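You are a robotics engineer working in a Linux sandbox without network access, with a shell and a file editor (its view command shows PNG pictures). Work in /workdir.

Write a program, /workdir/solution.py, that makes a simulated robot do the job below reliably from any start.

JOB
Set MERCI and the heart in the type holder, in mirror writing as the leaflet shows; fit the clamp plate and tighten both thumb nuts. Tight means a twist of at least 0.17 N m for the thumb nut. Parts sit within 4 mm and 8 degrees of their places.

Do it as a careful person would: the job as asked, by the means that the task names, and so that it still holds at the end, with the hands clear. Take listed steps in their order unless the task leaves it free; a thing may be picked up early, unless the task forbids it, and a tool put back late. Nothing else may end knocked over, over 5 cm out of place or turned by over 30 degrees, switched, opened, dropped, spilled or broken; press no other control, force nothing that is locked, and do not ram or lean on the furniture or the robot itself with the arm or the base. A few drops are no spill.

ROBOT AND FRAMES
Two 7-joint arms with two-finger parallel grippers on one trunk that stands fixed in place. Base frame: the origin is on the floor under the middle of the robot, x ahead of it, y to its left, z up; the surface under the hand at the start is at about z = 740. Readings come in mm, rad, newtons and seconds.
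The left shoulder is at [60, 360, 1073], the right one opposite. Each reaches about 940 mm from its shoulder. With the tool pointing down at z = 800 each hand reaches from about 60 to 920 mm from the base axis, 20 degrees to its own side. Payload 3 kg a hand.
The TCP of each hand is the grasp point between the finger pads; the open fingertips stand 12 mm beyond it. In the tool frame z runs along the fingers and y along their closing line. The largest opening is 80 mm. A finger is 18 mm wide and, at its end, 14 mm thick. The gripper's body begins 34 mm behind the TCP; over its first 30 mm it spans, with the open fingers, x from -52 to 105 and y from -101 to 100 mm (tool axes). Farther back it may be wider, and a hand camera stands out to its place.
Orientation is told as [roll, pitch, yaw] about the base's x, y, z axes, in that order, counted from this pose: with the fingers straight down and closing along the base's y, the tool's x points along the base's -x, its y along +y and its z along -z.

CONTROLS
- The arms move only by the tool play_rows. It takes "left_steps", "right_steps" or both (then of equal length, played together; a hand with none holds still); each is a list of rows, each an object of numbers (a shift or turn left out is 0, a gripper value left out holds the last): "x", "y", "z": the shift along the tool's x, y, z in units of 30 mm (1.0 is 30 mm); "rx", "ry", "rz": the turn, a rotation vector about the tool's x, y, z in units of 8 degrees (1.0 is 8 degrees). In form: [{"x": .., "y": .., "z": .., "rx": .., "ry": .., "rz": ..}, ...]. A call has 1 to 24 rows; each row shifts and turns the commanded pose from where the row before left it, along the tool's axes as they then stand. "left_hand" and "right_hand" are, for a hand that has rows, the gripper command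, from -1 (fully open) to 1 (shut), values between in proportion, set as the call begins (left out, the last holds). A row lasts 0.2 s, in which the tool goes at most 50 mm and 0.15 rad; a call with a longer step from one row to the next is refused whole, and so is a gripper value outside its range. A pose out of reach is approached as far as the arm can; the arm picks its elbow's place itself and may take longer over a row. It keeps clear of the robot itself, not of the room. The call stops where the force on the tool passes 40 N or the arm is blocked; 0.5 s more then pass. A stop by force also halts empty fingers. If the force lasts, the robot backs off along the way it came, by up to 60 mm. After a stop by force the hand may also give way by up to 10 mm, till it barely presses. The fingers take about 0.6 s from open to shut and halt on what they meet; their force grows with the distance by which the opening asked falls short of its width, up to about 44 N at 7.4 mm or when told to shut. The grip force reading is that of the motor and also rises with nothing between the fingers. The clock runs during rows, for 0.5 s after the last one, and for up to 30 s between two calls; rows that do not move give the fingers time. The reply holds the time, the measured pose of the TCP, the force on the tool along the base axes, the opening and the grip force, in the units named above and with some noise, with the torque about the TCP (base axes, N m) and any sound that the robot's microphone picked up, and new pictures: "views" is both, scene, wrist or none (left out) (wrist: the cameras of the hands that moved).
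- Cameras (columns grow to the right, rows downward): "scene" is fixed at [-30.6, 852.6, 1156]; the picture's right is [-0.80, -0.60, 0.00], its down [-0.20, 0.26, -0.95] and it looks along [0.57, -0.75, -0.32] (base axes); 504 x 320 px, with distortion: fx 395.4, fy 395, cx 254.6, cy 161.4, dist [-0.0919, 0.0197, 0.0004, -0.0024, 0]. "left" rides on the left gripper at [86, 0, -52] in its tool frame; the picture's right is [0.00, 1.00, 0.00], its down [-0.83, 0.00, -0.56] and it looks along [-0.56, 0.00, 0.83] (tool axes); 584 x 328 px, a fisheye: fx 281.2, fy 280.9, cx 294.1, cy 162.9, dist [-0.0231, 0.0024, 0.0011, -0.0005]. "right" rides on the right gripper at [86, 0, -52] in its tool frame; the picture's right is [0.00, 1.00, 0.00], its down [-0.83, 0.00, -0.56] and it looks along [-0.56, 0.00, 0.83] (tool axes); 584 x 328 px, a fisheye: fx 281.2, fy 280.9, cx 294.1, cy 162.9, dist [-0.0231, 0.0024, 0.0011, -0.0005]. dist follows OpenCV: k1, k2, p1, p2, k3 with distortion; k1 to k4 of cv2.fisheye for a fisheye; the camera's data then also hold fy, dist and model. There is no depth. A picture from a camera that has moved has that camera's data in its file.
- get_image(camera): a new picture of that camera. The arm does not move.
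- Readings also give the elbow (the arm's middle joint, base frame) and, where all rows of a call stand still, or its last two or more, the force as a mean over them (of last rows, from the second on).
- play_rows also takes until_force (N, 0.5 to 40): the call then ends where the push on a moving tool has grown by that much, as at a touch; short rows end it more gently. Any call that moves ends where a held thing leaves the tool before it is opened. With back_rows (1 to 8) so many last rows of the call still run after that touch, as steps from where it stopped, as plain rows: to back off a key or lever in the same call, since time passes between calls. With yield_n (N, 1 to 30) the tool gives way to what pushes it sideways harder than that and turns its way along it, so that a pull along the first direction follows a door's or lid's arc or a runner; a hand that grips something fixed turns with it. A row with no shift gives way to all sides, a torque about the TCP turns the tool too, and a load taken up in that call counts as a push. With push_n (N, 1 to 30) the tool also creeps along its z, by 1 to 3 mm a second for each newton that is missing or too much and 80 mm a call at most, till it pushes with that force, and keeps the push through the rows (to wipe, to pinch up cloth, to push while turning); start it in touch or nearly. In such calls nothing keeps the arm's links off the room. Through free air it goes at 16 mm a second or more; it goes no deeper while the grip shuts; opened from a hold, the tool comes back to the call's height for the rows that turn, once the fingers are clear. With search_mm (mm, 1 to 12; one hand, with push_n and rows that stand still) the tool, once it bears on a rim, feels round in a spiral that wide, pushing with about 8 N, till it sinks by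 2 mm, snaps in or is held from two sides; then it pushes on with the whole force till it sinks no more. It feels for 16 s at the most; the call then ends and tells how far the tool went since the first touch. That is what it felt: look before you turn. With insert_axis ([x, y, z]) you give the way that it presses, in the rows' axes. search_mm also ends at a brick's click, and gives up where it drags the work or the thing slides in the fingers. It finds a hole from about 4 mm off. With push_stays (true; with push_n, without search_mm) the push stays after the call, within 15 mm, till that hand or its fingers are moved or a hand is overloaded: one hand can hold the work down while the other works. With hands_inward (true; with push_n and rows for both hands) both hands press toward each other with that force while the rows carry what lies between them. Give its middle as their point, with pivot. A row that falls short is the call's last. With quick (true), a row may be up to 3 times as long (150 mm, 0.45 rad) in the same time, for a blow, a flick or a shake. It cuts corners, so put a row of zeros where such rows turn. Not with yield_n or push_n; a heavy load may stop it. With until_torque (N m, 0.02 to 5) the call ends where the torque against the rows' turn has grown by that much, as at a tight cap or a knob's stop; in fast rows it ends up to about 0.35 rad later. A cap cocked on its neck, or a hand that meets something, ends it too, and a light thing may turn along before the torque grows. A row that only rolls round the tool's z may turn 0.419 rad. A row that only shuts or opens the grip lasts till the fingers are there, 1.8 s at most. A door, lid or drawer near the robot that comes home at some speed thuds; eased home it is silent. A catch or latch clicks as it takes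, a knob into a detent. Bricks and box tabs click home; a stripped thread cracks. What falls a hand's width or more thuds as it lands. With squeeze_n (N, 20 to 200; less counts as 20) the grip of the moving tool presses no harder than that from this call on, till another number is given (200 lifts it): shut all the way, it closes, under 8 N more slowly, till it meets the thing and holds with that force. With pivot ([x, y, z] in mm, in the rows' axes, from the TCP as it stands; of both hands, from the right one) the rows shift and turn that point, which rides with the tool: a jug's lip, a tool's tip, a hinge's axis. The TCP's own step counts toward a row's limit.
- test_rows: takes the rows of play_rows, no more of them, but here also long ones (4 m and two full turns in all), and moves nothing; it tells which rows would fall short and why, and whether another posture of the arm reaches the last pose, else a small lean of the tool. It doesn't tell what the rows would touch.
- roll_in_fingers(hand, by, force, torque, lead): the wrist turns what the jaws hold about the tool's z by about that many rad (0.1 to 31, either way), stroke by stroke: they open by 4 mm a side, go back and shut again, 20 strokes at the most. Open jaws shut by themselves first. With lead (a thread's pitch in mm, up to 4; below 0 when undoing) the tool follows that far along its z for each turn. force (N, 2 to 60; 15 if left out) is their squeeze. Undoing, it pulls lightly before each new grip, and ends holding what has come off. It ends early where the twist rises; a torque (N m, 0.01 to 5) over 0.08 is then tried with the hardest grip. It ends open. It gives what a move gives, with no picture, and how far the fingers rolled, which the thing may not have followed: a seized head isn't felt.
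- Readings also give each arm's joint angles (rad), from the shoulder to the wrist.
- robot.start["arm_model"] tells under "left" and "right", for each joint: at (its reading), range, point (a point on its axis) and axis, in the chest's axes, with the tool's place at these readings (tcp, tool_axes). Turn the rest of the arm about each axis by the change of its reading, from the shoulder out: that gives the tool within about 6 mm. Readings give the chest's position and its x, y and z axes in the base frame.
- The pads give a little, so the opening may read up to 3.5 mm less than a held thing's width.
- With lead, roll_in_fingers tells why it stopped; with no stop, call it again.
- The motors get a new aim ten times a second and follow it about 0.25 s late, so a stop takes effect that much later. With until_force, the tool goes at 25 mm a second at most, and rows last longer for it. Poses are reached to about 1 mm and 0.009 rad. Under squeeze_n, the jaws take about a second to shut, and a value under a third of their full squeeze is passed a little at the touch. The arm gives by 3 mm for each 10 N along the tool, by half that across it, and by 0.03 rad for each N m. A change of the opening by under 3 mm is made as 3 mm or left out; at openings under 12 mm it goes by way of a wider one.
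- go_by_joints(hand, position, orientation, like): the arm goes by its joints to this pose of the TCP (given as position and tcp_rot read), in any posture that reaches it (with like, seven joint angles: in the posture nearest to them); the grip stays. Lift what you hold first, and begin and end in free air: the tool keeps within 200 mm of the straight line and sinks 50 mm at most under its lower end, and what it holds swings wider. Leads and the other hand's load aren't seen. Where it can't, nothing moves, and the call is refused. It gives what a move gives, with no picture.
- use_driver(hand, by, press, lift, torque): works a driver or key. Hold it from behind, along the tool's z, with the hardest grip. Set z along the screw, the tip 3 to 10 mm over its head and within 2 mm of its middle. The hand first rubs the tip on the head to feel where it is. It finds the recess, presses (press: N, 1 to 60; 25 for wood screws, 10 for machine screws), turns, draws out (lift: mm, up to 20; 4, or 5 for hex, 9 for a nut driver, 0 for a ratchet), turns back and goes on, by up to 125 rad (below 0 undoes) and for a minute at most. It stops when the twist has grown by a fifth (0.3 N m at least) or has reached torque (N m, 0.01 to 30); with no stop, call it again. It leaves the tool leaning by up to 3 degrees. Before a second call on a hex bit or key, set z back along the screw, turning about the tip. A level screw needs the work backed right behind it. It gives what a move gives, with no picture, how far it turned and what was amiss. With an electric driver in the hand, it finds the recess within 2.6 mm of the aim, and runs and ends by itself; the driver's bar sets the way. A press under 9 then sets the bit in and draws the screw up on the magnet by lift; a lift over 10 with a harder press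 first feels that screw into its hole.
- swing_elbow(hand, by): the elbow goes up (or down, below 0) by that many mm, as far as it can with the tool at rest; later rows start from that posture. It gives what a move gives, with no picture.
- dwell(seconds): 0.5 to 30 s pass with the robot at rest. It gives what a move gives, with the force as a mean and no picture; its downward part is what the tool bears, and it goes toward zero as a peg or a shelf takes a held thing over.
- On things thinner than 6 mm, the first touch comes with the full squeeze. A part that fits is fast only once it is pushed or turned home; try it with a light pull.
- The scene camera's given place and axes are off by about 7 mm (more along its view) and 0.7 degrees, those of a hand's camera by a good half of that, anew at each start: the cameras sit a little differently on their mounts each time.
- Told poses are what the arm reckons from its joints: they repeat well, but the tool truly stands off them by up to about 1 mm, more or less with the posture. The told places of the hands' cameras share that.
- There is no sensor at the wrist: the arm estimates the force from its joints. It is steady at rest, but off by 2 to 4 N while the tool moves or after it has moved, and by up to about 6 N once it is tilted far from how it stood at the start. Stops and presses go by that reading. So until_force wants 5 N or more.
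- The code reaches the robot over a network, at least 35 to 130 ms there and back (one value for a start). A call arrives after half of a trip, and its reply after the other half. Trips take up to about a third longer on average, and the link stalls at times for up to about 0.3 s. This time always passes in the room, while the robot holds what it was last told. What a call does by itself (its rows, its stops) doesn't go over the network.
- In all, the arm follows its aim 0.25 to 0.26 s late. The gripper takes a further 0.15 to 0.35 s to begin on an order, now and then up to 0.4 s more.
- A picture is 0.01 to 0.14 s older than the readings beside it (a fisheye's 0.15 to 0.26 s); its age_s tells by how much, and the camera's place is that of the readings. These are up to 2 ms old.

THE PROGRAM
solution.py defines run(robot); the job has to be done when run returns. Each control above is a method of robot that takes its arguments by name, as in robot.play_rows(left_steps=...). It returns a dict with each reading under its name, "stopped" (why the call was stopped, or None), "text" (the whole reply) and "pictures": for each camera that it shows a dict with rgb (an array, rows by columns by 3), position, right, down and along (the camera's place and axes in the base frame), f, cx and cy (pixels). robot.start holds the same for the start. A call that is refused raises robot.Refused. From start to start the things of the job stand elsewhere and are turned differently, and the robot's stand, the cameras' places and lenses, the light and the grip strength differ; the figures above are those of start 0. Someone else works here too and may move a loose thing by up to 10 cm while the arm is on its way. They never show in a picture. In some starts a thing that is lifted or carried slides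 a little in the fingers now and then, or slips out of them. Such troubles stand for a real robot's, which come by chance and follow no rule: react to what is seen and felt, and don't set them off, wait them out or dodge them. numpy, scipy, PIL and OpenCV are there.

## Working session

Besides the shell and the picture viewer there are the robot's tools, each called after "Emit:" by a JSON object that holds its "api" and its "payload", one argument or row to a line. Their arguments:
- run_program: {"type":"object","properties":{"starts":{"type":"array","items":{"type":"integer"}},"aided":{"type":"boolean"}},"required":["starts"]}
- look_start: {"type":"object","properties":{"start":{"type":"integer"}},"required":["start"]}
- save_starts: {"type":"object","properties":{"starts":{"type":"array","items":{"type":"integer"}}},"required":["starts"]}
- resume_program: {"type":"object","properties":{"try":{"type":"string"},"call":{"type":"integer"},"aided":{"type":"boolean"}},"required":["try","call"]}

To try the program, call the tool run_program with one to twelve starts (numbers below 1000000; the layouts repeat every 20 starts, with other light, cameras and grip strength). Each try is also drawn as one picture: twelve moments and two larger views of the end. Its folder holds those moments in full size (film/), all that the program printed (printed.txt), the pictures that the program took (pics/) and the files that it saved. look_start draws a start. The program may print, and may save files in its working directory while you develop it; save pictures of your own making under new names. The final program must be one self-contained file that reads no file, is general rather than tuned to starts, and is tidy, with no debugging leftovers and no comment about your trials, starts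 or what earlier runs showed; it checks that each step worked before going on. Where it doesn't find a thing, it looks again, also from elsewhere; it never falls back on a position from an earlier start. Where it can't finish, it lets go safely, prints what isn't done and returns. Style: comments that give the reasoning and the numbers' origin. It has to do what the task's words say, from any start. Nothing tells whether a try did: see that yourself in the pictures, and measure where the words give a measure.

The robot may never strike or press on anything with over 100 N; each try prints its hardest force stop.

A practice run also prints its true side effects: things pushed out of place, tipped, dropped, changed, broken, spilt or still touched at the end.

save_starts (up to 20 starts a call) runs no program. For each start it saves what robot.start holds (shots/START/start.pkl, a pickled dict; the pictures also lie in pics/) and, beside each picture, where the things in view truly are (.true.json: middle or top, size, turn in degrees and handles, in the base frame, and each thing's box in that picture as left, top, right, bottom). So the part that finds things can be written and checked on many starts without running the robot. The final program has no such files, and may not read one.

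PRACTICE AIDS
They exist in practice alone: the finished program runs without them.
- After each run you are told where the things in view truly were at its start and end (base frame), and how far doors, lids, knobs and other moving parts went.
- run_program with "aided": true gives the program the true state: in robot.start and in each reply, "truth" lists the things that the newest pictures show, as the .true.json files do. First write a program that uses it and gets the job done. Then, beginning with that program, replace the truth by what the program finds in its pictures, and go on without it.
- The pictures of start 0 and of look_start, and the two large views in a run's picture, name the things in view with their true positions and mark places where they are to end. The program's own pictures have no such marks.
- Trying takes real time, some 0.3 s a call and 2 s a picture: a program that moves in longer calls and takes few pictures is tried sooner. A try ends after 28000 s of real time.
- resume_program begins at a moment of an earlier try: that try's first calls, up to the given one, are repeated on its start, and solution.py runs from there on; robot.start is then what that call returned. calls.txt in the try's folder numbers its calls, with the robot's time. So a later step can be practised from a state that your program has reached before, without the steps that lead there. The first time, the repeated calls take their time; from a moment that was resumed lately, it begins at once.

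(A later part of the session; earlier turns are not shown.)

Emit:
{"api": "run_program", "payload": {
  "starts": [93,94,95,96,97,98,107],
  "aided": true
}}

```text
start 93: the program ran to its end; ended at 1902 s after 811 calls; force stops 0; side effects: none; picture: runs/047_start93/film.png
truly, at the start (base frame, mm): type holder middle [466.0, 2.0, 757.0], turned -86.0 degrees; heart stamp middle [544.0, 400.0, 754.0], turned -147.0 degrees; letter i stamp middle [326.0, -54.0, 754.0], turned -32.0 degrees; letter c stamp middle [686.0, 230.0, 754.0], turned -26.0 degrees; letter r stamp middle [567.0, 251.0, 754.0], turned 119.0 degrees; letter e stamp middle [538.0, 141.0, 754.0], turned 8.0 degrees; letter m stamp middle [530.0, 201.0, 754.0], turned -162.0 degrees; clamp plate middle [505.0, -292.0, 756.0], turned -100.0 degrees; thumb nut middle [362.0, -233.0, 746.0], turned -78.0 degrees; thumb nut middle [546.0, -152.0, 746.0], turned -164.0 degrees; leaflet middle [707.0, -45.0, 873.0], turned -88.0 degrees; clamp rest middle [476.0, -286.0, 747.0], turned -100.0 degrees; letter a stamp middle [424.0, 261.0, 760.0], turned -90.0 degrees; letter l stamp middle [486.0, 209.0, 760.0], turned -90.0 degrees; type board middle [455.0, 235.0, 743.0], turned -90.0 degrees; small flower middle [368.0, 543.0, 758.0], turned -56.0 degrees
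truly, at the end (base frame, mm): type holder middle [466.0, -2.0, 757.0], turned -87.0 degrees; heart stamp middle [414.0, 32.0, 766.0], turned -86.0 degrees; letter i stamp middle [415.0, 15.0, 766.0], turned -87.0 degrees; letter c stamp middle [416.0, 2.0, 766.0], turned -87.0 degrees; letter r stamp middle [416.0, -13.0, 766.0], turned -87.0 degrees; letter e stamp middle [417.0, -26.0, 766.0], turned -87.0 degrees; letter m stamp middle [418.0, -42.0, 766.0], turned -87.0 degrees; clamp plate middle [416.0, -5.0, 762.0], turned -87.0 degrees; thumb nut middle [412.0, 63.0, 770.0], turned -71.0 degrees; thumb nut middle [419.0, -72.0, 770.0], turned 124.0 degrees; new bead middle [428.0, -691.0, 757.0], turned -90.0 degrees; end knob middle [428.0, -637.0, 755.0], turned -90.0 degrees; small bead middle [428.0, -583.0, 754.0], turned -90.0 degrees; keychain bar middle [465.0, -820.0, 814.0], turned -90.0 degrees; large bead middle [482.0, -691.0, 757.0], turned -90.0 degrees; cracked bead middle [482.0, -637.0, 757.0], turned -90.0 degrees
Trying to set the stamp M: not all stamps and nuts were found.
Trying to set the stamp M: the left arm was injected drop.
Trying to set the stamp C: the left arm was injected drop.
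Trying to set the stamp I: the right arm was injected drop.
Done: the type is set and clamped.

start 94: the program ran to its end; ended at 2248 s after 1046 calls; force stops 0; side effects: none; picture: runs/047_start94/film.png
truly, at the start (base frame, mm): type holder middle [599.0, -95.0, 757.0], turned -93.0 degrees; heart stamp middle [575.0, 368.0, 754.0], turned 145.0 degrees; letter i stamp middle [547.0, 105.0, 760.0], turned 47.0 degrees; letter c stamp middle [747.0, 323.0, 754.0], turned 51.0 degrees; letter r stamp middle [687.0, 107.0, 754.0], turned 38.0 degrees; letter e stamp middle [429.0, 253.0, 754.0], turned 88.0 degrees; letter m stamp middle [468.0, 70.0, 754.0], turned -83.0 degrees; clamp plate middle [561.0, -331.0, 756.0], turned -96.0 degrees; thumb nut middle [473.0, -99.0, 746.0], turned -80.0 degrees; thumb nut middle [460.0, -339.0, 749.0], turned -156.0 degrees; letter a stamp middle [543.0, 172.0, 760.0], turned -89.0 degrees; letter l stamp middle [606.0, 121.0, 760.0], turned -89.0 degrees; type board middle [575.0, 147.0, 743.0], turned -89.0 degrees; clamp rest middle [531.0, -328.0, 747.0], turned -96.0 degrees; small flower middle [468.0, 493.0, 758.0], turned -56.0 degrees; small flower middle [534.0, 526.0, 758.0], turned -22.0 degrees
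truly, at the end (base frame, mm): type holder middle [598.0, -99.0, 757.0], turned -93.0 degrees; heart stamp middle [550.0, -60.0, 766.0], turned -93.0 degrees; letter i stamp middle [550.0, -77.0, 766.0], turned 87.0 degrees; letter c stamp middle [549.0, -90.0, 766.0], turned -93.0 degrees; letter r stamp middle [548.0, -105.0, 766.0], turned -93.0 degrees; letter e stamp middle [547.0, -118.0, 766.0], turned -93.0 degrees; letter m stamp middle [546.0, -134.0, 766.0], turned -93.0 degrees; clamp plate middle [549.0, -97.0, 762.0], turned 86.0 degrees; thumb nut middle [544.0, -164.0, 770.0], turned 166.0 degrees; thumb nut middle [552.0, -28.0, 770.0], turned 4.0 degrees; small flower middle [467.0, 625.0, 758.0], turned -90.0 degrees; small flower middle [467.0, 559.0, 758.0], turned -73.0 degrees; end knob middle [528.0, -687.0, 755.0], turned -90.0 degrees; small bead middle [528.0, -633.0, 754.0], turned -90.0 degrees; new bead middle [528.0, -741.0, 757.0], turned -90.0 degrees; small flower middle [534.0, 592.0, 758.0], turned -39.0 degrees
Trying to set the stamp M: not all stamps and nuts were found.
Trying to set the stamp E: the left arm was injected drop.
Trying to set the stamp E: the left arm was injected drop.
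Trying to set the stamp E: the right arm was injected drop.
Trying to set the stamp I: the fingers did not get the I.
Trying to set the stamp heart: the left arm was stopped in row 4 (left hand): the held thing left the tool; the commanded pose is now the measured one.
Trying to fit the clamp plate: the right arm was stopped in row 3 (right hand): the held thing left the tool; the commanded pose is now the measured one.
Trying to fit the clamp plate: the plate had to be moved.
Trying to fit the clamp plate: the fingers met something on their way to the plate.
Done: the type is set and clamped.

start 95: the program ran to its end; ended at 2207 s after 956 calls; force stops 0; side effects: none; picture: runs/047_start95/film.png
truly, at the start (base frame, mm): type holder middle [480.0, -15.0, 757.0], turned -90.0 degrees; heart stamp middle [333.0, 37.0, 754.0], turned 22.0 degrees; letter i stamp middle [264.0, 292.0, 754.0], turned -47.0 degrees; letter c stamp middle [373.0, 98.0, 754.0], turned -77.0 degrees; letter r stamp middle [303.0, 250.0, 754.0], turned -121.0 degrees; letter e stamp middle [502.0, 242.0, 754.0], turned -31.0 degrees; letter m stamp middle [562.0, 178.0, 754.0], turned 40.0 degrees; clamp plate middle [468.0, -276.0, 756.0], turned -82.0 degrees; thumb nut middle [489.0, -146.0, 746.0], turned 96.0 degrees; thumb nut middle [294.0, -206.0, 746.0], turned -53.0 degrees; letter a stamp middle [374.0, 261.0, 760.0], turned -90.0 degrees; letter l stamp middle [436.0, 209.0, 760.0], turned -90.0 degrees; type board middle [405.0, 235.0, 743.0], turned -90.0 degrees; leaflet middle [688.0, -77.0, 873.0], turned -87.0 degrees; small flower middle [317.0, 543.0, 758.0], turned -56.0 degrees; small flower middle [384.0, 577.0, 758.0], turned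 -22.0 degrees
truly, at the end (base frame, mm): type holder middle [479.0, -17.0, 757.0], turned -89.0 degrees; heart stamp middle [428.0, 18.0, 766.0], turned -89.0 degrees; letter i stamp middle [429.0, 2.0, 766.0], turned -89.0 degrees; letter c stamp middle [429.0, -12.0, 766.0], turned -89.0 degrees; letter r stamp middle [429.0, -26.0, 766.0], turned -89.0 degrees; letter e stamp middle [430.0, -40.0, 766.0], turned -89.0 degrees; letter m stamp middle [430.0, -55.0, 766.0], turned -89.0 degrees; clamp plate middle [430.0, -18.0, 762.0], turned -89.0 degrees; thumb nut middle [428.0, 50.0, 770.0], turned 9.0 degrees; thumb nut middle [430.0, -86.0, 770.0], turned 178.0 degrees; new bead middle [378.0, -691.0, 757.0], turned -90.0 degrees; end knob middle [378.0, -637.0, 755.0], turned -90.0 degrees; keychain bar middle [415.0, -820.0, 814.0], turned -90.0 degrees; large bead middle [432.0, -691.0, 757.0], turned -90.0 degrees; cracked bead middle [432.0, -637.0, 757.0], turned -90.0 degrees; small bead middle [378.0, -583.0, 754.0], turned -90.0 degrees
Trying to set the stamp M: the left arm was stopped in row 4 (left hand): the held thing left the tool; the commanded pose is now the measured one.
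Trying to set the stamp M: the left arm was stopped in row 5 (left hand): the held thing left the tool; the commanded pose is now the measured one.
Trying to set the stamp M: the left arm was injected drop.
Trying to set the stamp M: the right arm was injected drop.
Trying to set the stamp E: the right arm was injected drop.
Trying to put thumb nut 1 on its stud: the right arm was stopped in row 1 (right hand): the held thing left the tool; the commanded pose is now the measured one.
Done: the type is set and clamped.

start 96: the program ran to its end; ended at 1612 s after 639 calls; force stops 0; side effects: none; picture: runs/047_start96/film.png
truly, at the start (base frame, mm): type holder middle [516.0, -15.0, 757.0], turned -13.0 degrees; heart stamp middle [497.0, 140.0, 754.0], turned 64.0 degrees; letter i stamp middle [519.0, 382.0, 754.0], turned -160.0 degrees; letter c stamp middle [455.0, 346.0, 754.0], turned -38.0 degrees; letter r stamp middle [511.0, 289.0, 747.0], turned -157.0 degrees; letter e stamp middle [445.0, 111.0, 754.0], turned -66.0 degrees; letter m stamp middle [397.0, 156.0, 754.0], turned 12.0 degrees; clamp plate middle [542.0, -246.0, 756.0], turned -112.0 degrees; thumb nut middle [647.0, -107.0, 746.0], turned 93.0 degrees; thumb nut middle [703.0, -145.0, 746.0], turned -36.0 degrees; letter a stamp middle [567.0, 245.0, 760.0], turned -83.0 degrees; clamp rest middle [514.0, -234.0, 747.0], turned -112.0 degrees; type board middle [601.0, 223.0, 743.0], turned -83.0 degrees; letter l stamp middle [635.0, 202.0, 760.0], turned -83.0 degrees; small flower middle [468.0, 543.0, 758.0], turned -56.0 degrees; leaflet middle [845.0, 72.0, 873.0], turned -88.0 degrees
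truly, at the end (base frame, mm): type holder middle [516.0, -15.0, 757.0], turned -13.0 degrees; heart stamp middle [470.0, -56.0, 766.0], turned -13.0 degrees; letter i stamp middle [485.0, -59.0, 766.0], turned 167.0 degrees; letter c stamp middle [498.0, -62.0, 766.0], turned -13.0 degrees; letter r stamp middle [513.0, -65.0, 766.0], turned -13.0 degrees; letter e stamp middle [526.0, -68.0, 766.0], turned -13.0 degrees; letter m stamp middle [541.0, -72.0, 766.0], turned -13.0 degrees; clamp plate middle [504.0, -63.0, 762.0], turned 167.0 degrees; thumb nut middle [570.0, -79.0, 770.0], turned -31.0 degrees; thumb nut middle [438.0, -48.0, 770.0], turned -63.0 degrees; new bead middle [528.0, -691.0, 757.0], turned -90.0 degrees; small peg board middle [500.0, 610.0, 750.0], turned -90.0 degrees; end knob middle [528.0, -637.0, 755.0], turned -90.0 degrees; small bead middle [528.0, -583.0, 754.0], turned -90.0 degrees; keychain bar middle [565.0, -820.0, 814.0], turned -90.0 degrees; small bead middle [528.0, -529.0, 754.0], turned -90.0 degrees
Trying to set the stamp C: the left arm was injected drop.
Done: the type is set and clamped.

start 97: the program ran to its end; ended at 1704 s after 684 calls; force stops 0; side effects: none; picture: runs/047_start97/film.png
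truly, at the start (base frame, mm): type holder middle [448.0, 75.0, 757.0], turned -83.0 degrees; heart stamp middle [261.0, 300.0, 754.0], turned -67.0 degrees; letter i stamp middle [540.0, 347.0, 754.0], turned -168.0 degrees; letter c stamp middle [252.0, 132.0, 754.0], turned -41.0 degrees; letter r stamp middle [437.0, 199.0, 754.0], turned -9.0 degrees; letter e stamp middle [542.0, 416.0, 754.0], turned 76.0 degrees; letter m stamp middle [302.0, 36.0, 754.0], turned -86.0 degrees; clamp plate middle [425.0, -172.0, 756.0], turned -55.0 degrees; thumb nut middle [244.0, 58.0, 746.0], turned 10.0 degrees; thumb nut middle [319.0, -166.0, 751.0], turned -92.0 degrees; letter a stamp middle [374.0, 361.0, 760.0], turned -90.0 degrees; letter l stamp middle [436.0, 309.0, 760.0], turned -90.0 degrees; type board middle [405.0, 335.0, 743.0], turned -90.0 degrees; clamp rest middle [400.0, -189.0, 747.0], turned -55.0 degrees; small flower middle [317.0, 643.0, 758.0], turned -56.0 degrees; small flower middle [384.0, 677.0, 758.0], turned -22.0 degrees
truly, at the end (base frame, mm): type holder middle [447.0, 73.0, 757.0], turned -84.0 degrees; heart stamp middle [394.0, 103.0, 766.0], turned -84.0 degrees; letter i stamp middle [396.0, 87.0, 766.0], turned 96.0 degrees; letter c stamp middle [397.0, 73.0, 766.0], turned -84.0 degrees; letter r stamp middle [399.0, 59.0, 766.0], turned -84.0 degrees; letter e stamp middle [400.0, 45.0, 766.0], turned -84.0 degrees; letter m stamp middle [402.0, 30.0, 766.0], turned -84.0 degrees; clamp plate middle [398.0, 66.0, 762.0], turned -84.0 degrees; thumb nut middle [405.0, -1.0, 770.0], turned -163.0 degrees; thumb nut middle [390.0, 134.0, 770.0], turned 174.0 degrees; keychain bar middle [415.0, -720.0, 814.0], turned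 -90.0 degrees; small flower middle [317.0, 643.0, 758.0], turned -56.0 degrees; small flower middle [384.0, 677.0, 758.0], turned -22.0 degrees; small flower middle [317.0, 709.0, 758.0], turned -73.0 degrees; small flower middle [384.0, 742.0, 758.0], turned -39.0 degrees; new bead middle [378.0, -591.0, 757.0], turned -90.0 degrees
Trying to set the stamp C: the C has slid in the fingers.
Trying to put thumb nut 2 on its stud: the left arm was injected drop.
Done: the type is set and clamped.

start 98: the program ran to its end; ended at 1763 s after 701 calls; force stops 0; side effects: none; picture: runs/047_start98/film.png
truly, at the start (base frame, mm): type holder middle [544.0, 6.0, 757.0], turned -86.0 degrees; heart stamp middle [486.0, 449.0, 758.0], turned -169.0 degrees; letter i stamp middle [402.0, 42.0, 754.0], turned -16.0 degrees; letter c stamp middle [370.0, 347.0, 754.0], turned -138.0 degrees; letter r stamp middle [535.0, 185.0, 754.0], turned -151.0 degrees; letter e stamp middle [389.0, 179.0, 754.0], turned 125.0 degrees; letter m stamp middle [591.0, 147.0, 754.0], turned 94.0 degrees; clamp plate middle [451.0, -201.0, 756.0], turned -70.0 degrees; thumb nut middle [572.0, -158.0, 746.0], turned 5.0 degrees; thumb nut middle [406.0, -15.0, 746.0], turned 70.0 degrees; letter l stamp middle [556.0, 303.0, 760.0], turned -90.0 degrees; letter a stamp middle [494.0, 356.0, 760.0], turned -90.0 degrees; type board middle [525.0, 329.0, 743.0], turned -90.0 degrees; clamp rest middle [423.0, -211.0, 747.0], turned -70.0 degrees; small bead middle [478.0, -479.0, 754.0], turned -90.0 degrees; spacer bead middle [532.0, -479.0, 750.0], turned -90.0 degrees
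truly, at the end (base frame, mm): type holder middle [545.0, 5.0, 757.0], turned -87.0 degrees; heart stamp middle [493.0, 39.0, 766.0], turned -87.0 degrees; letter i stamp middle [493.0, 22.0, 766.0], turned -87.0 degrees; letter c stamp middle [494.0, 9.0, 766.0], turned -87.0 degrees; letter r stamp middle [495.0, -6.0, 766.0], turned -87.0 degrees; letter e stamp middle [496.0, -19.0, 766.0], turned -87.0 degrees; letter m stamp middle [496.0, -35.0, 766.0], turned -87.0 degrees; clamp plate middle [495.0, 3.0, 762.0], turned -87.0 degrees; thumb nut middle [497.0, -65.0, 770.0], turned -127.0 degrees; thumb nut middle [491.0, 71.0, 770.0], turned 45.0 degrees; small flower middle [417.0, 659.0, 758.0], turned -73.0 degrees; small flower middle [417.0, 725.0, 758.0], turned -90.0 degrees; small flower middle [417.0, 593.0, 758.0], turned -56.0 degrees; keychain bar middle [515.0, -770.0, 814.0], turned -90.0 degrees; small flower middle [484.0, 692.0, 758.0], turned -39.0 degrees; new bead middle [478.0, -641.0, 757.0], turned -90.0 degrees
Trying to set the stamp M: the left arm was injected drop.
Trying to set the stamp heart: the left arm was stopped in row 11 (left hand): the held thing left the tool; the commanded pose is now the measured one.
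Done: the type is set and clamped.

start 107: the program ran to its end; ended at 2087 s after 1131 calls; force stops 0; side effects: none; picture: runs/047_start107/film.png
truly, at the start (base frame, mm): type holder middle [316.0, -73.0, 757.0], turned -86.0 degrees; heart stamp middle [517.0, 184.0, 754.0], turned 6.0 degrees; letter i stamp middle [440.0, 305.0, 745.0], turned 141.0 degrees; letter c stamp middle [465.0, 55.0, 754.0], turned 103.0 degrees; letter r stamp middle [481.0, -115.0, 754.0], turned 81.0 degrees; letter e stamp middle [276.0, 131.0, 760.0], turned -140.0 degrees; letter m stamp middle [492.0, 123.0, 754.0], turned -63.0 degrees; clamp plate middle [372.0, -304.0, 756.0], turned -69.0 degrees; thumb nut middle [525.0, -258.0, 746.0], turned -52.0 degrees; thumb nut middle [286.0, -347.0, 750.0], turned 100.0 degrees; leaflet middle [686.0, -111.0, 873.0], turned -94.0 degrees; twine reel middle [810.0, 300.0, 770.0], turned -20.0 degrees; clamp rest middle [344.0, -315.0, 747.0], turned -69.0 degrees; twine reel middle [820.0, 420.0, 770.0], turned -60.0 degrees; letter l stamp middle [365.0, 189.0, 760.0], turned -101.0 degrees; type board middle [340.0, 221.0, 743.0], turned -101.0 degrees
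truly, at the end (base frame, mm): type holder middle [317.0, -74.0, 757.0], turned -85.0 degrees; heart stamp middle [264.0, -42.0, 766.0], turned -86.0 degrees; letter i stamp middle [266.0, -59.0, 766.0], turned -85.0 degrees; letter c stamp middle [267.0, -72.0, 766.0], turned -86.0 degrees; letter r stamp middle [268.0, -87.0, 766.0], turned -86.0 degrees; letter e stamp middle [268.0, -100.0, 766.0], turned -85.0 degrees; letter m stamp middle [270.0, -116.0, 766.0], turned -85.0 degrees; clamp plate middle [220.0, -92.0, 742.0], turned 96.0 degrees; thumb nut middle [525.0, -258.0, 746.0], turned -52.0 degrees; thumb nut middle [286.0, -347.0, 750.0], turned 100.0 degrees; end knob middle [378.0, -687.0, 755.0], turned -90.0 degrees; small bead middle [378.0, -633.0, 754.0], turned -90.0 degrees; new bead middle [378.0, -741.0, 757.0], turned -90.0 degrees; cracked bead middle [432.0, -687.0, 757.0], turned -90.0 degrees; small bead middle [378.0, -579.0, 754.0], turned -90.0 degrees; small bead middle [432.0, -633.0, 754.0], turned -90.0 degrees
Trying to set the stamp M: the fingers met something on their way to the M.
Trying to set the stamp E: the right arm was injected drop.
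Trying to set the stamp E: not all stamps and nuts were found.
Trying to set the stamp E: not all stamps and nuts were found.
Trying to fit the clamp plate: the right arm was stopped in row 12 (right hand): the held thing left the tool; the commanded pose is now the measured one.
Trying to fit the clamp plate: the plate had to be moved.
Trying to fit the clamp plate: the right arm was stopped in row 7 (right hand): the held thing left the tool; the commanded pose is now the measured one.
Trying to fit the clamp plate: the plate had to be moved.
Trying to fit the clamp plate: the right arm was stopped in row 22 (right hand): the held thing left the tool; the commanded pose is now the measured one.
Trying to fit the clamp plate: the plate is not where it was.
Trying to fit the clamp plate: the clamp plate was not found.
Trying to fit the clamp plate: the plate is not where it was.
Trying to fit the clamp plate: the plate is not where it was.
Trying to fit the clamp plate: the clamp plate was not found.
Not done: fit the clamp plate; put thumb nut 1 on its stud; put thumb nut 2 on its stud; tighten thumb nut 1; tighten thumb nut 2.
```

```bash
cd /workdir && wc -l src/*.py && tail -80 runs/047_start107/log.txt
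```

```text
   138 src/10_geometry.py
   121 src/20_camera.py
   173 src/25_fit.py
    77 src/30_things.py
   321 src/35_parts.py
   326 src/40_arm.py
   191 src/50_bench.py
   174 src/60_grips.py
   691 src/70_job.py
    62 src/collect.py
   129 src/debug.py
    38 src/ex1.py
    48 src/ex2.py
    13 src/ex3.py
    26 src/ex4.py
    30 src/ex5.py
    19 src/ex6.py
    31 src/ex_common.py
     6 src/tmp_view.py
  2614 total
 926  1684 in place E 0.00 0.96 [-0.6 -0.6 -0.0 0.0 0.0 0.0]
 926  1684 in place R 0.00 0.96 [-0.8 -0.1 -0.0 -0.0 0.0 -0.8]
 926  1684 in place C 0.00 0.95 [-1.0 0.1 -0.0 -0.0 0.0 -0.8]
 926  1684 in place I 0.00 0.96 [-0.9 0.1 -0.0 -0.0 -0.0 0.0]
 926  1684 in place heart 0.00 0.94 [-0.4 0.0 -0.0 0.0 0.0 -0.0]
 926  1684 in place plate 0.11 0.00 [0.2 -1.6 -0.0 0.0 -0.0 0.0]
 930  1699 plate 0.34 [265.0 -77.0 754.0] [270.1 -76.0 777.8] 42.44
 930  1699 PRINT Trying to fit the clamp plate: the clamp plate was not found.
 933  1708 unwind right [340.1 -670.0 1120.1 -20.0 -0.0 0.0] [-18.2 -6.7 8.2 23.6 4.9 13.1 -9.1]
 964  1751 find holder 0.86 0.72 [267.1 -77.5 740.0] -85.57
 964  1751 in place plate 0.11 0.00 [1.0 -1.4 -0.0 -0.0 -0.0 0.0]
 964  1751 in place M 0.00 0.97 [-0.2 0.0 0.0 0.0 0.0 0.0]
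 964  1751 in place E 0.00 0.96 [-0.7 -0.8 0.0 0.0 -0.0 0.8]
 964  1751 in place R 0.00 0.95 [-0.6 -0.1 -0.0 -0.0 0.0 -0.8]
 964  1751 in place C 0.00 0.95 [-0.9 0.1 -0.0 0.0 -0.0 -0.0]
 964  1751 in place I 0.00 0.94 [-0.8 0.1 -0.0 0.0 0.0 0.0]
 964  1751 in place heart 0.00 0.94 [-0.2 0.0 -0.0 0.0 -0.0 0.8]
 964  1751 in place plate 0.11 0.00 [1.0 -1.4 -0.0 -0.0 -0.0 -0.0]
 969  1771 plate 0.55 [223.0 -89.0 740.0] [219.3 -89.3 751.4] 14.55
 973  1782 plate 0.31 [265.0 -77.0 754.0] [253.7 -74.8 781.4] 0.00
 979  1798 plate 0.39 [205.0 -35.0 781.0] [214.3 -19.6 773.3] 11.72
 981  1806 swing right [340.0 -670.0 1120.0 -20.1 -0.1 0.0] [163.4 -223.9 1351.0] [21.6 -317.4 1394.6]
 982  1808 unwind right [340.0 -670.0 1120.0 -20.1 -0.1 0.0] [-13.3 -4.8 4.4 23.8 2.1 12.1 -6.7]
 986  1813    test: left_ left hand would fall short: row 2, 3, 4, 5 (row 2: the arm would meet the robot's body; short by 5.0 mm and 0.192 rad; another posture of the arm reaches the last pose)
 987  1813    test: left_ left hand would fall short: row 2, 3, 4, 5 (row 2: the arm would meet the robot's body; short by 5.0 mm and 0.192 rad; another posture of the arm reaches the last pose)
 988  1813    test: left_ left hand would fall short: row 3, 4, 5, 6, 7 (row 3: the arm would meet the robot's body; short by 0.0 mm and 0.14 rad; another posture of the arm reaches the last pose)
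 991  1820 plate 0.39 [205.0 346.0 781.0] [211.8 349.1 765.4] 98.69
 993  1825 neighbour L True 0.76 0.95 0.68 [0.4 0.2 0.0]
 995  1828 neighbour A True 0.80 0.94 0.78 [0.4 0.0 0.0]
 997  1832 swing left [339.6 669.9 1120.0 20.1 -0.0 -0.1] [-106.1 488.0 1324.2] [21.6 317.1 1394.6]
1000  1837 neighbour nut True 0.94 0.98 0.85 [-0.0 0.1 0.0]
1002  1839 neighbour nut True 0.91 0.97 0.96 [-0.8 -0.1 0.0]
1002  1839 STEP fit the clamp plate
1002  1839 plan plate {'cramped': True} left [228.4 -155.1 763.2 5.4 -5.5 0.8] [441.5 -38.2 755.5 -0.0 -20.0 0.0] [66.2 -0.5 15.5]
1006  1847    test: left_ left hand would fall short: row 3 (row 3: the arm would meet the robot's body; short by 173.0 mm and 0.052 rad; another posture of the arm reaches the last pose)
1007  1847    test: left_ left hand would fall short: row 4 (row 4: the arm would meet the robot's body; short by 174.0 mm and 0.052 rad; another posture of the arm reaches the last pose)
1009  1853 last look plate False 0.20 0.00 0.00 [2.2 -5.7 0.0 0.0 -0.0 1.5]
1009  1853 PRINT Trying to fit the clamp plate: the plate is not where it was.
1012  1858 unwind left [340.2 670.0 1120.2 20.0 -0.0 -0.0] [-17.0 -6.0 7.3 23.7 4.1 12.7 -8.4]
1043  1900 find holder 0.87 0.70 [267.0 -77.6 740.0] -85.68
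1043  1900 in place plate 0.10 0.00 [1.3 -1.4 -0.0 0.0 -0.0 -0.1]
1043  1900 in place M 0.00 0.94 [-0.2 0.0 0.0 0.0 0.0 0.0]
1043  1900 in place E 0.00 0.95 [-0.6 -0.7 -0.0 0.0 -0.0 0.0]
1043  1900 in place R 0.00 0.93 [-0.8 -0.1 -0.0 -0.0 0.0 -0.8]
1043  1900 in place C 0.00 0.95 [-1.0 0.3 0.0 0.0 -0.0 0.8]
1043  1900 in place I 0.00 0.94 [-0.8 0.3 0.0 0.0 0.0 0.0]
1043  1900 in place heart 0.00 0.94 [-0.3 0.1 -0.0 0.0 -0.0 -0.0]
1043  1900 in place plate 0.10 0.00 [1.3 -1.4 -0.0 -0.0 -0.0 -0.1]
1049  1921 plate 0.38 [205.0 -32.0 781.0] [214.8 -25.2 774.0] 11.74
1054  1936 plate 0.56 [223.0 -92.0 740.0] [219.4 -89.5 751.1] 14.30
1058  1948 plate 0.40 [265.0 -77.0 754.0] [248.6 -78.0 769.3] 44.20
1062  1958 plate 0.41 [271.0 -77.0 781.0] [275.1 -83.1 781.9] 0.00
1064  1967 unwind right [340.0 -670.3 1119.9 -20.0 0.0 0.1] [-14.4 -5.0 5.2 23.7 2.6 12.2 -7.1]
1067  1973 neighbour L True 0.78 0.95 0.82 [1.2 -0.6 0.0]
1069  1975 neighbour A True 0.83 0.95 0.81 [0.0 -0.2 0.0]
1073  1981 neighbour nut True 0.94 0.99 0.87 [-0.0 -0.5 0.0]
1075  1984 neighbour nut True 0.91 0.97 0.96 [-0.8 -0.5 0.0]
1075  1984 STEP fit the clamp plate
1075  1984 plan plate {'cramped': True} left [228.5 -155.3 763.0 5.4 -5.7 0.7] [441.5 -38.2 755.5 -0.0 -20.0 0.0] [66.2 -0.5 15.5]
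1079  1992    test: left_ left hand would fall short: row 3 (row 3: the arm would meet the robot's body; short by 173.0 mm and 0.052 rad; another posture of the arm reaches the last pose)
1080  1992    test: left_ left hand would fall short: row 4 (row 4: the arm would meet the robot's body; short by 173.0 mm and 0.052 rad; another posture of the arm reaches the last pose)
1082  1998 last look plate False 0.19 0.00 0.00 [1.8 -5.2 0.0 0.0 -0.0 1.2]
1082  1998 PRINT Trying to fit the clamp plate: the plate is not where it was.
1085  2004 unwind left [339.9 670.1 1119.9 20.0 -0.1 -0.1] [-17.0 -6.0 7.3 23.7 4.1 12.7 -8.4]
1116  2046 find holder 0.87 0.67 [267.0 -77.5 740.0] -85.60
1116  2046 in place plate 0.11 0.00 [0.3 -1.3 -0.0 0.0 -0.0 -0.2]
1116  2046 in place M 0.00 0.95 [-0.2 0.0 -0.0 0.0 0.0 -0.0]
1116  2046 in place E 0.00 0.95 [-0.5 -0.7 -0.0 -0.0 -0.0 -0.0]
1116  2046 in place R 0.00 0.94 [-0.6 -0.1 -0.0 -0.0 0.0 -0.8]
1116  2046 in place C 0.00 0.95 [-0.8 0.3 0.0 0.0 -0.0 0.8]
1116  2046 in place I 0.00 0.94 [-0.7 0.3 -0.0 -0.0 0.0 -0.0]
1116  2046 in place heart 0.00 0.94 [-0.1 0.1 -0.0 0.0 -0.0 0.8]
1116  2046 in place plate 0.10 0.00 [0.3 -1.3 -0.0 0.0 -0.0 -0.2]
1120  2061 plate 0.29 [265.0 -77.0 754.0] [254.7 -73.8 782.1] 0.00
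1122  2069 swing right [339.8 -669.9 1120.2 -20.0 -0.1 0.0] [158.9 -225.2 1353.0] [21.4 -317.2 1394.5]
1123  2071 unwind right [339.8 -669.9 1120.2 -20.0 -0.1 0.0] [-12.5 -4.7 3.6 23.9 1.8 12.0 -6.4]
1128  2080 plate 0.09 [784.0 355.0 754.0] [777.3 345.6 779.8] 38.55
1128  2080 PRINT Trying to fit the clamp plate: the clamp plate was not found.
1131  2086 PRINT Not done: fit the clamp plate; put thumb nut 1 on its stud; put thumb nut 2 on its stud; tighten thumb nut 1; tighten thumb nut 2.
1131  2086 real time 1797.26 in calls 1421.86 MB 390
```

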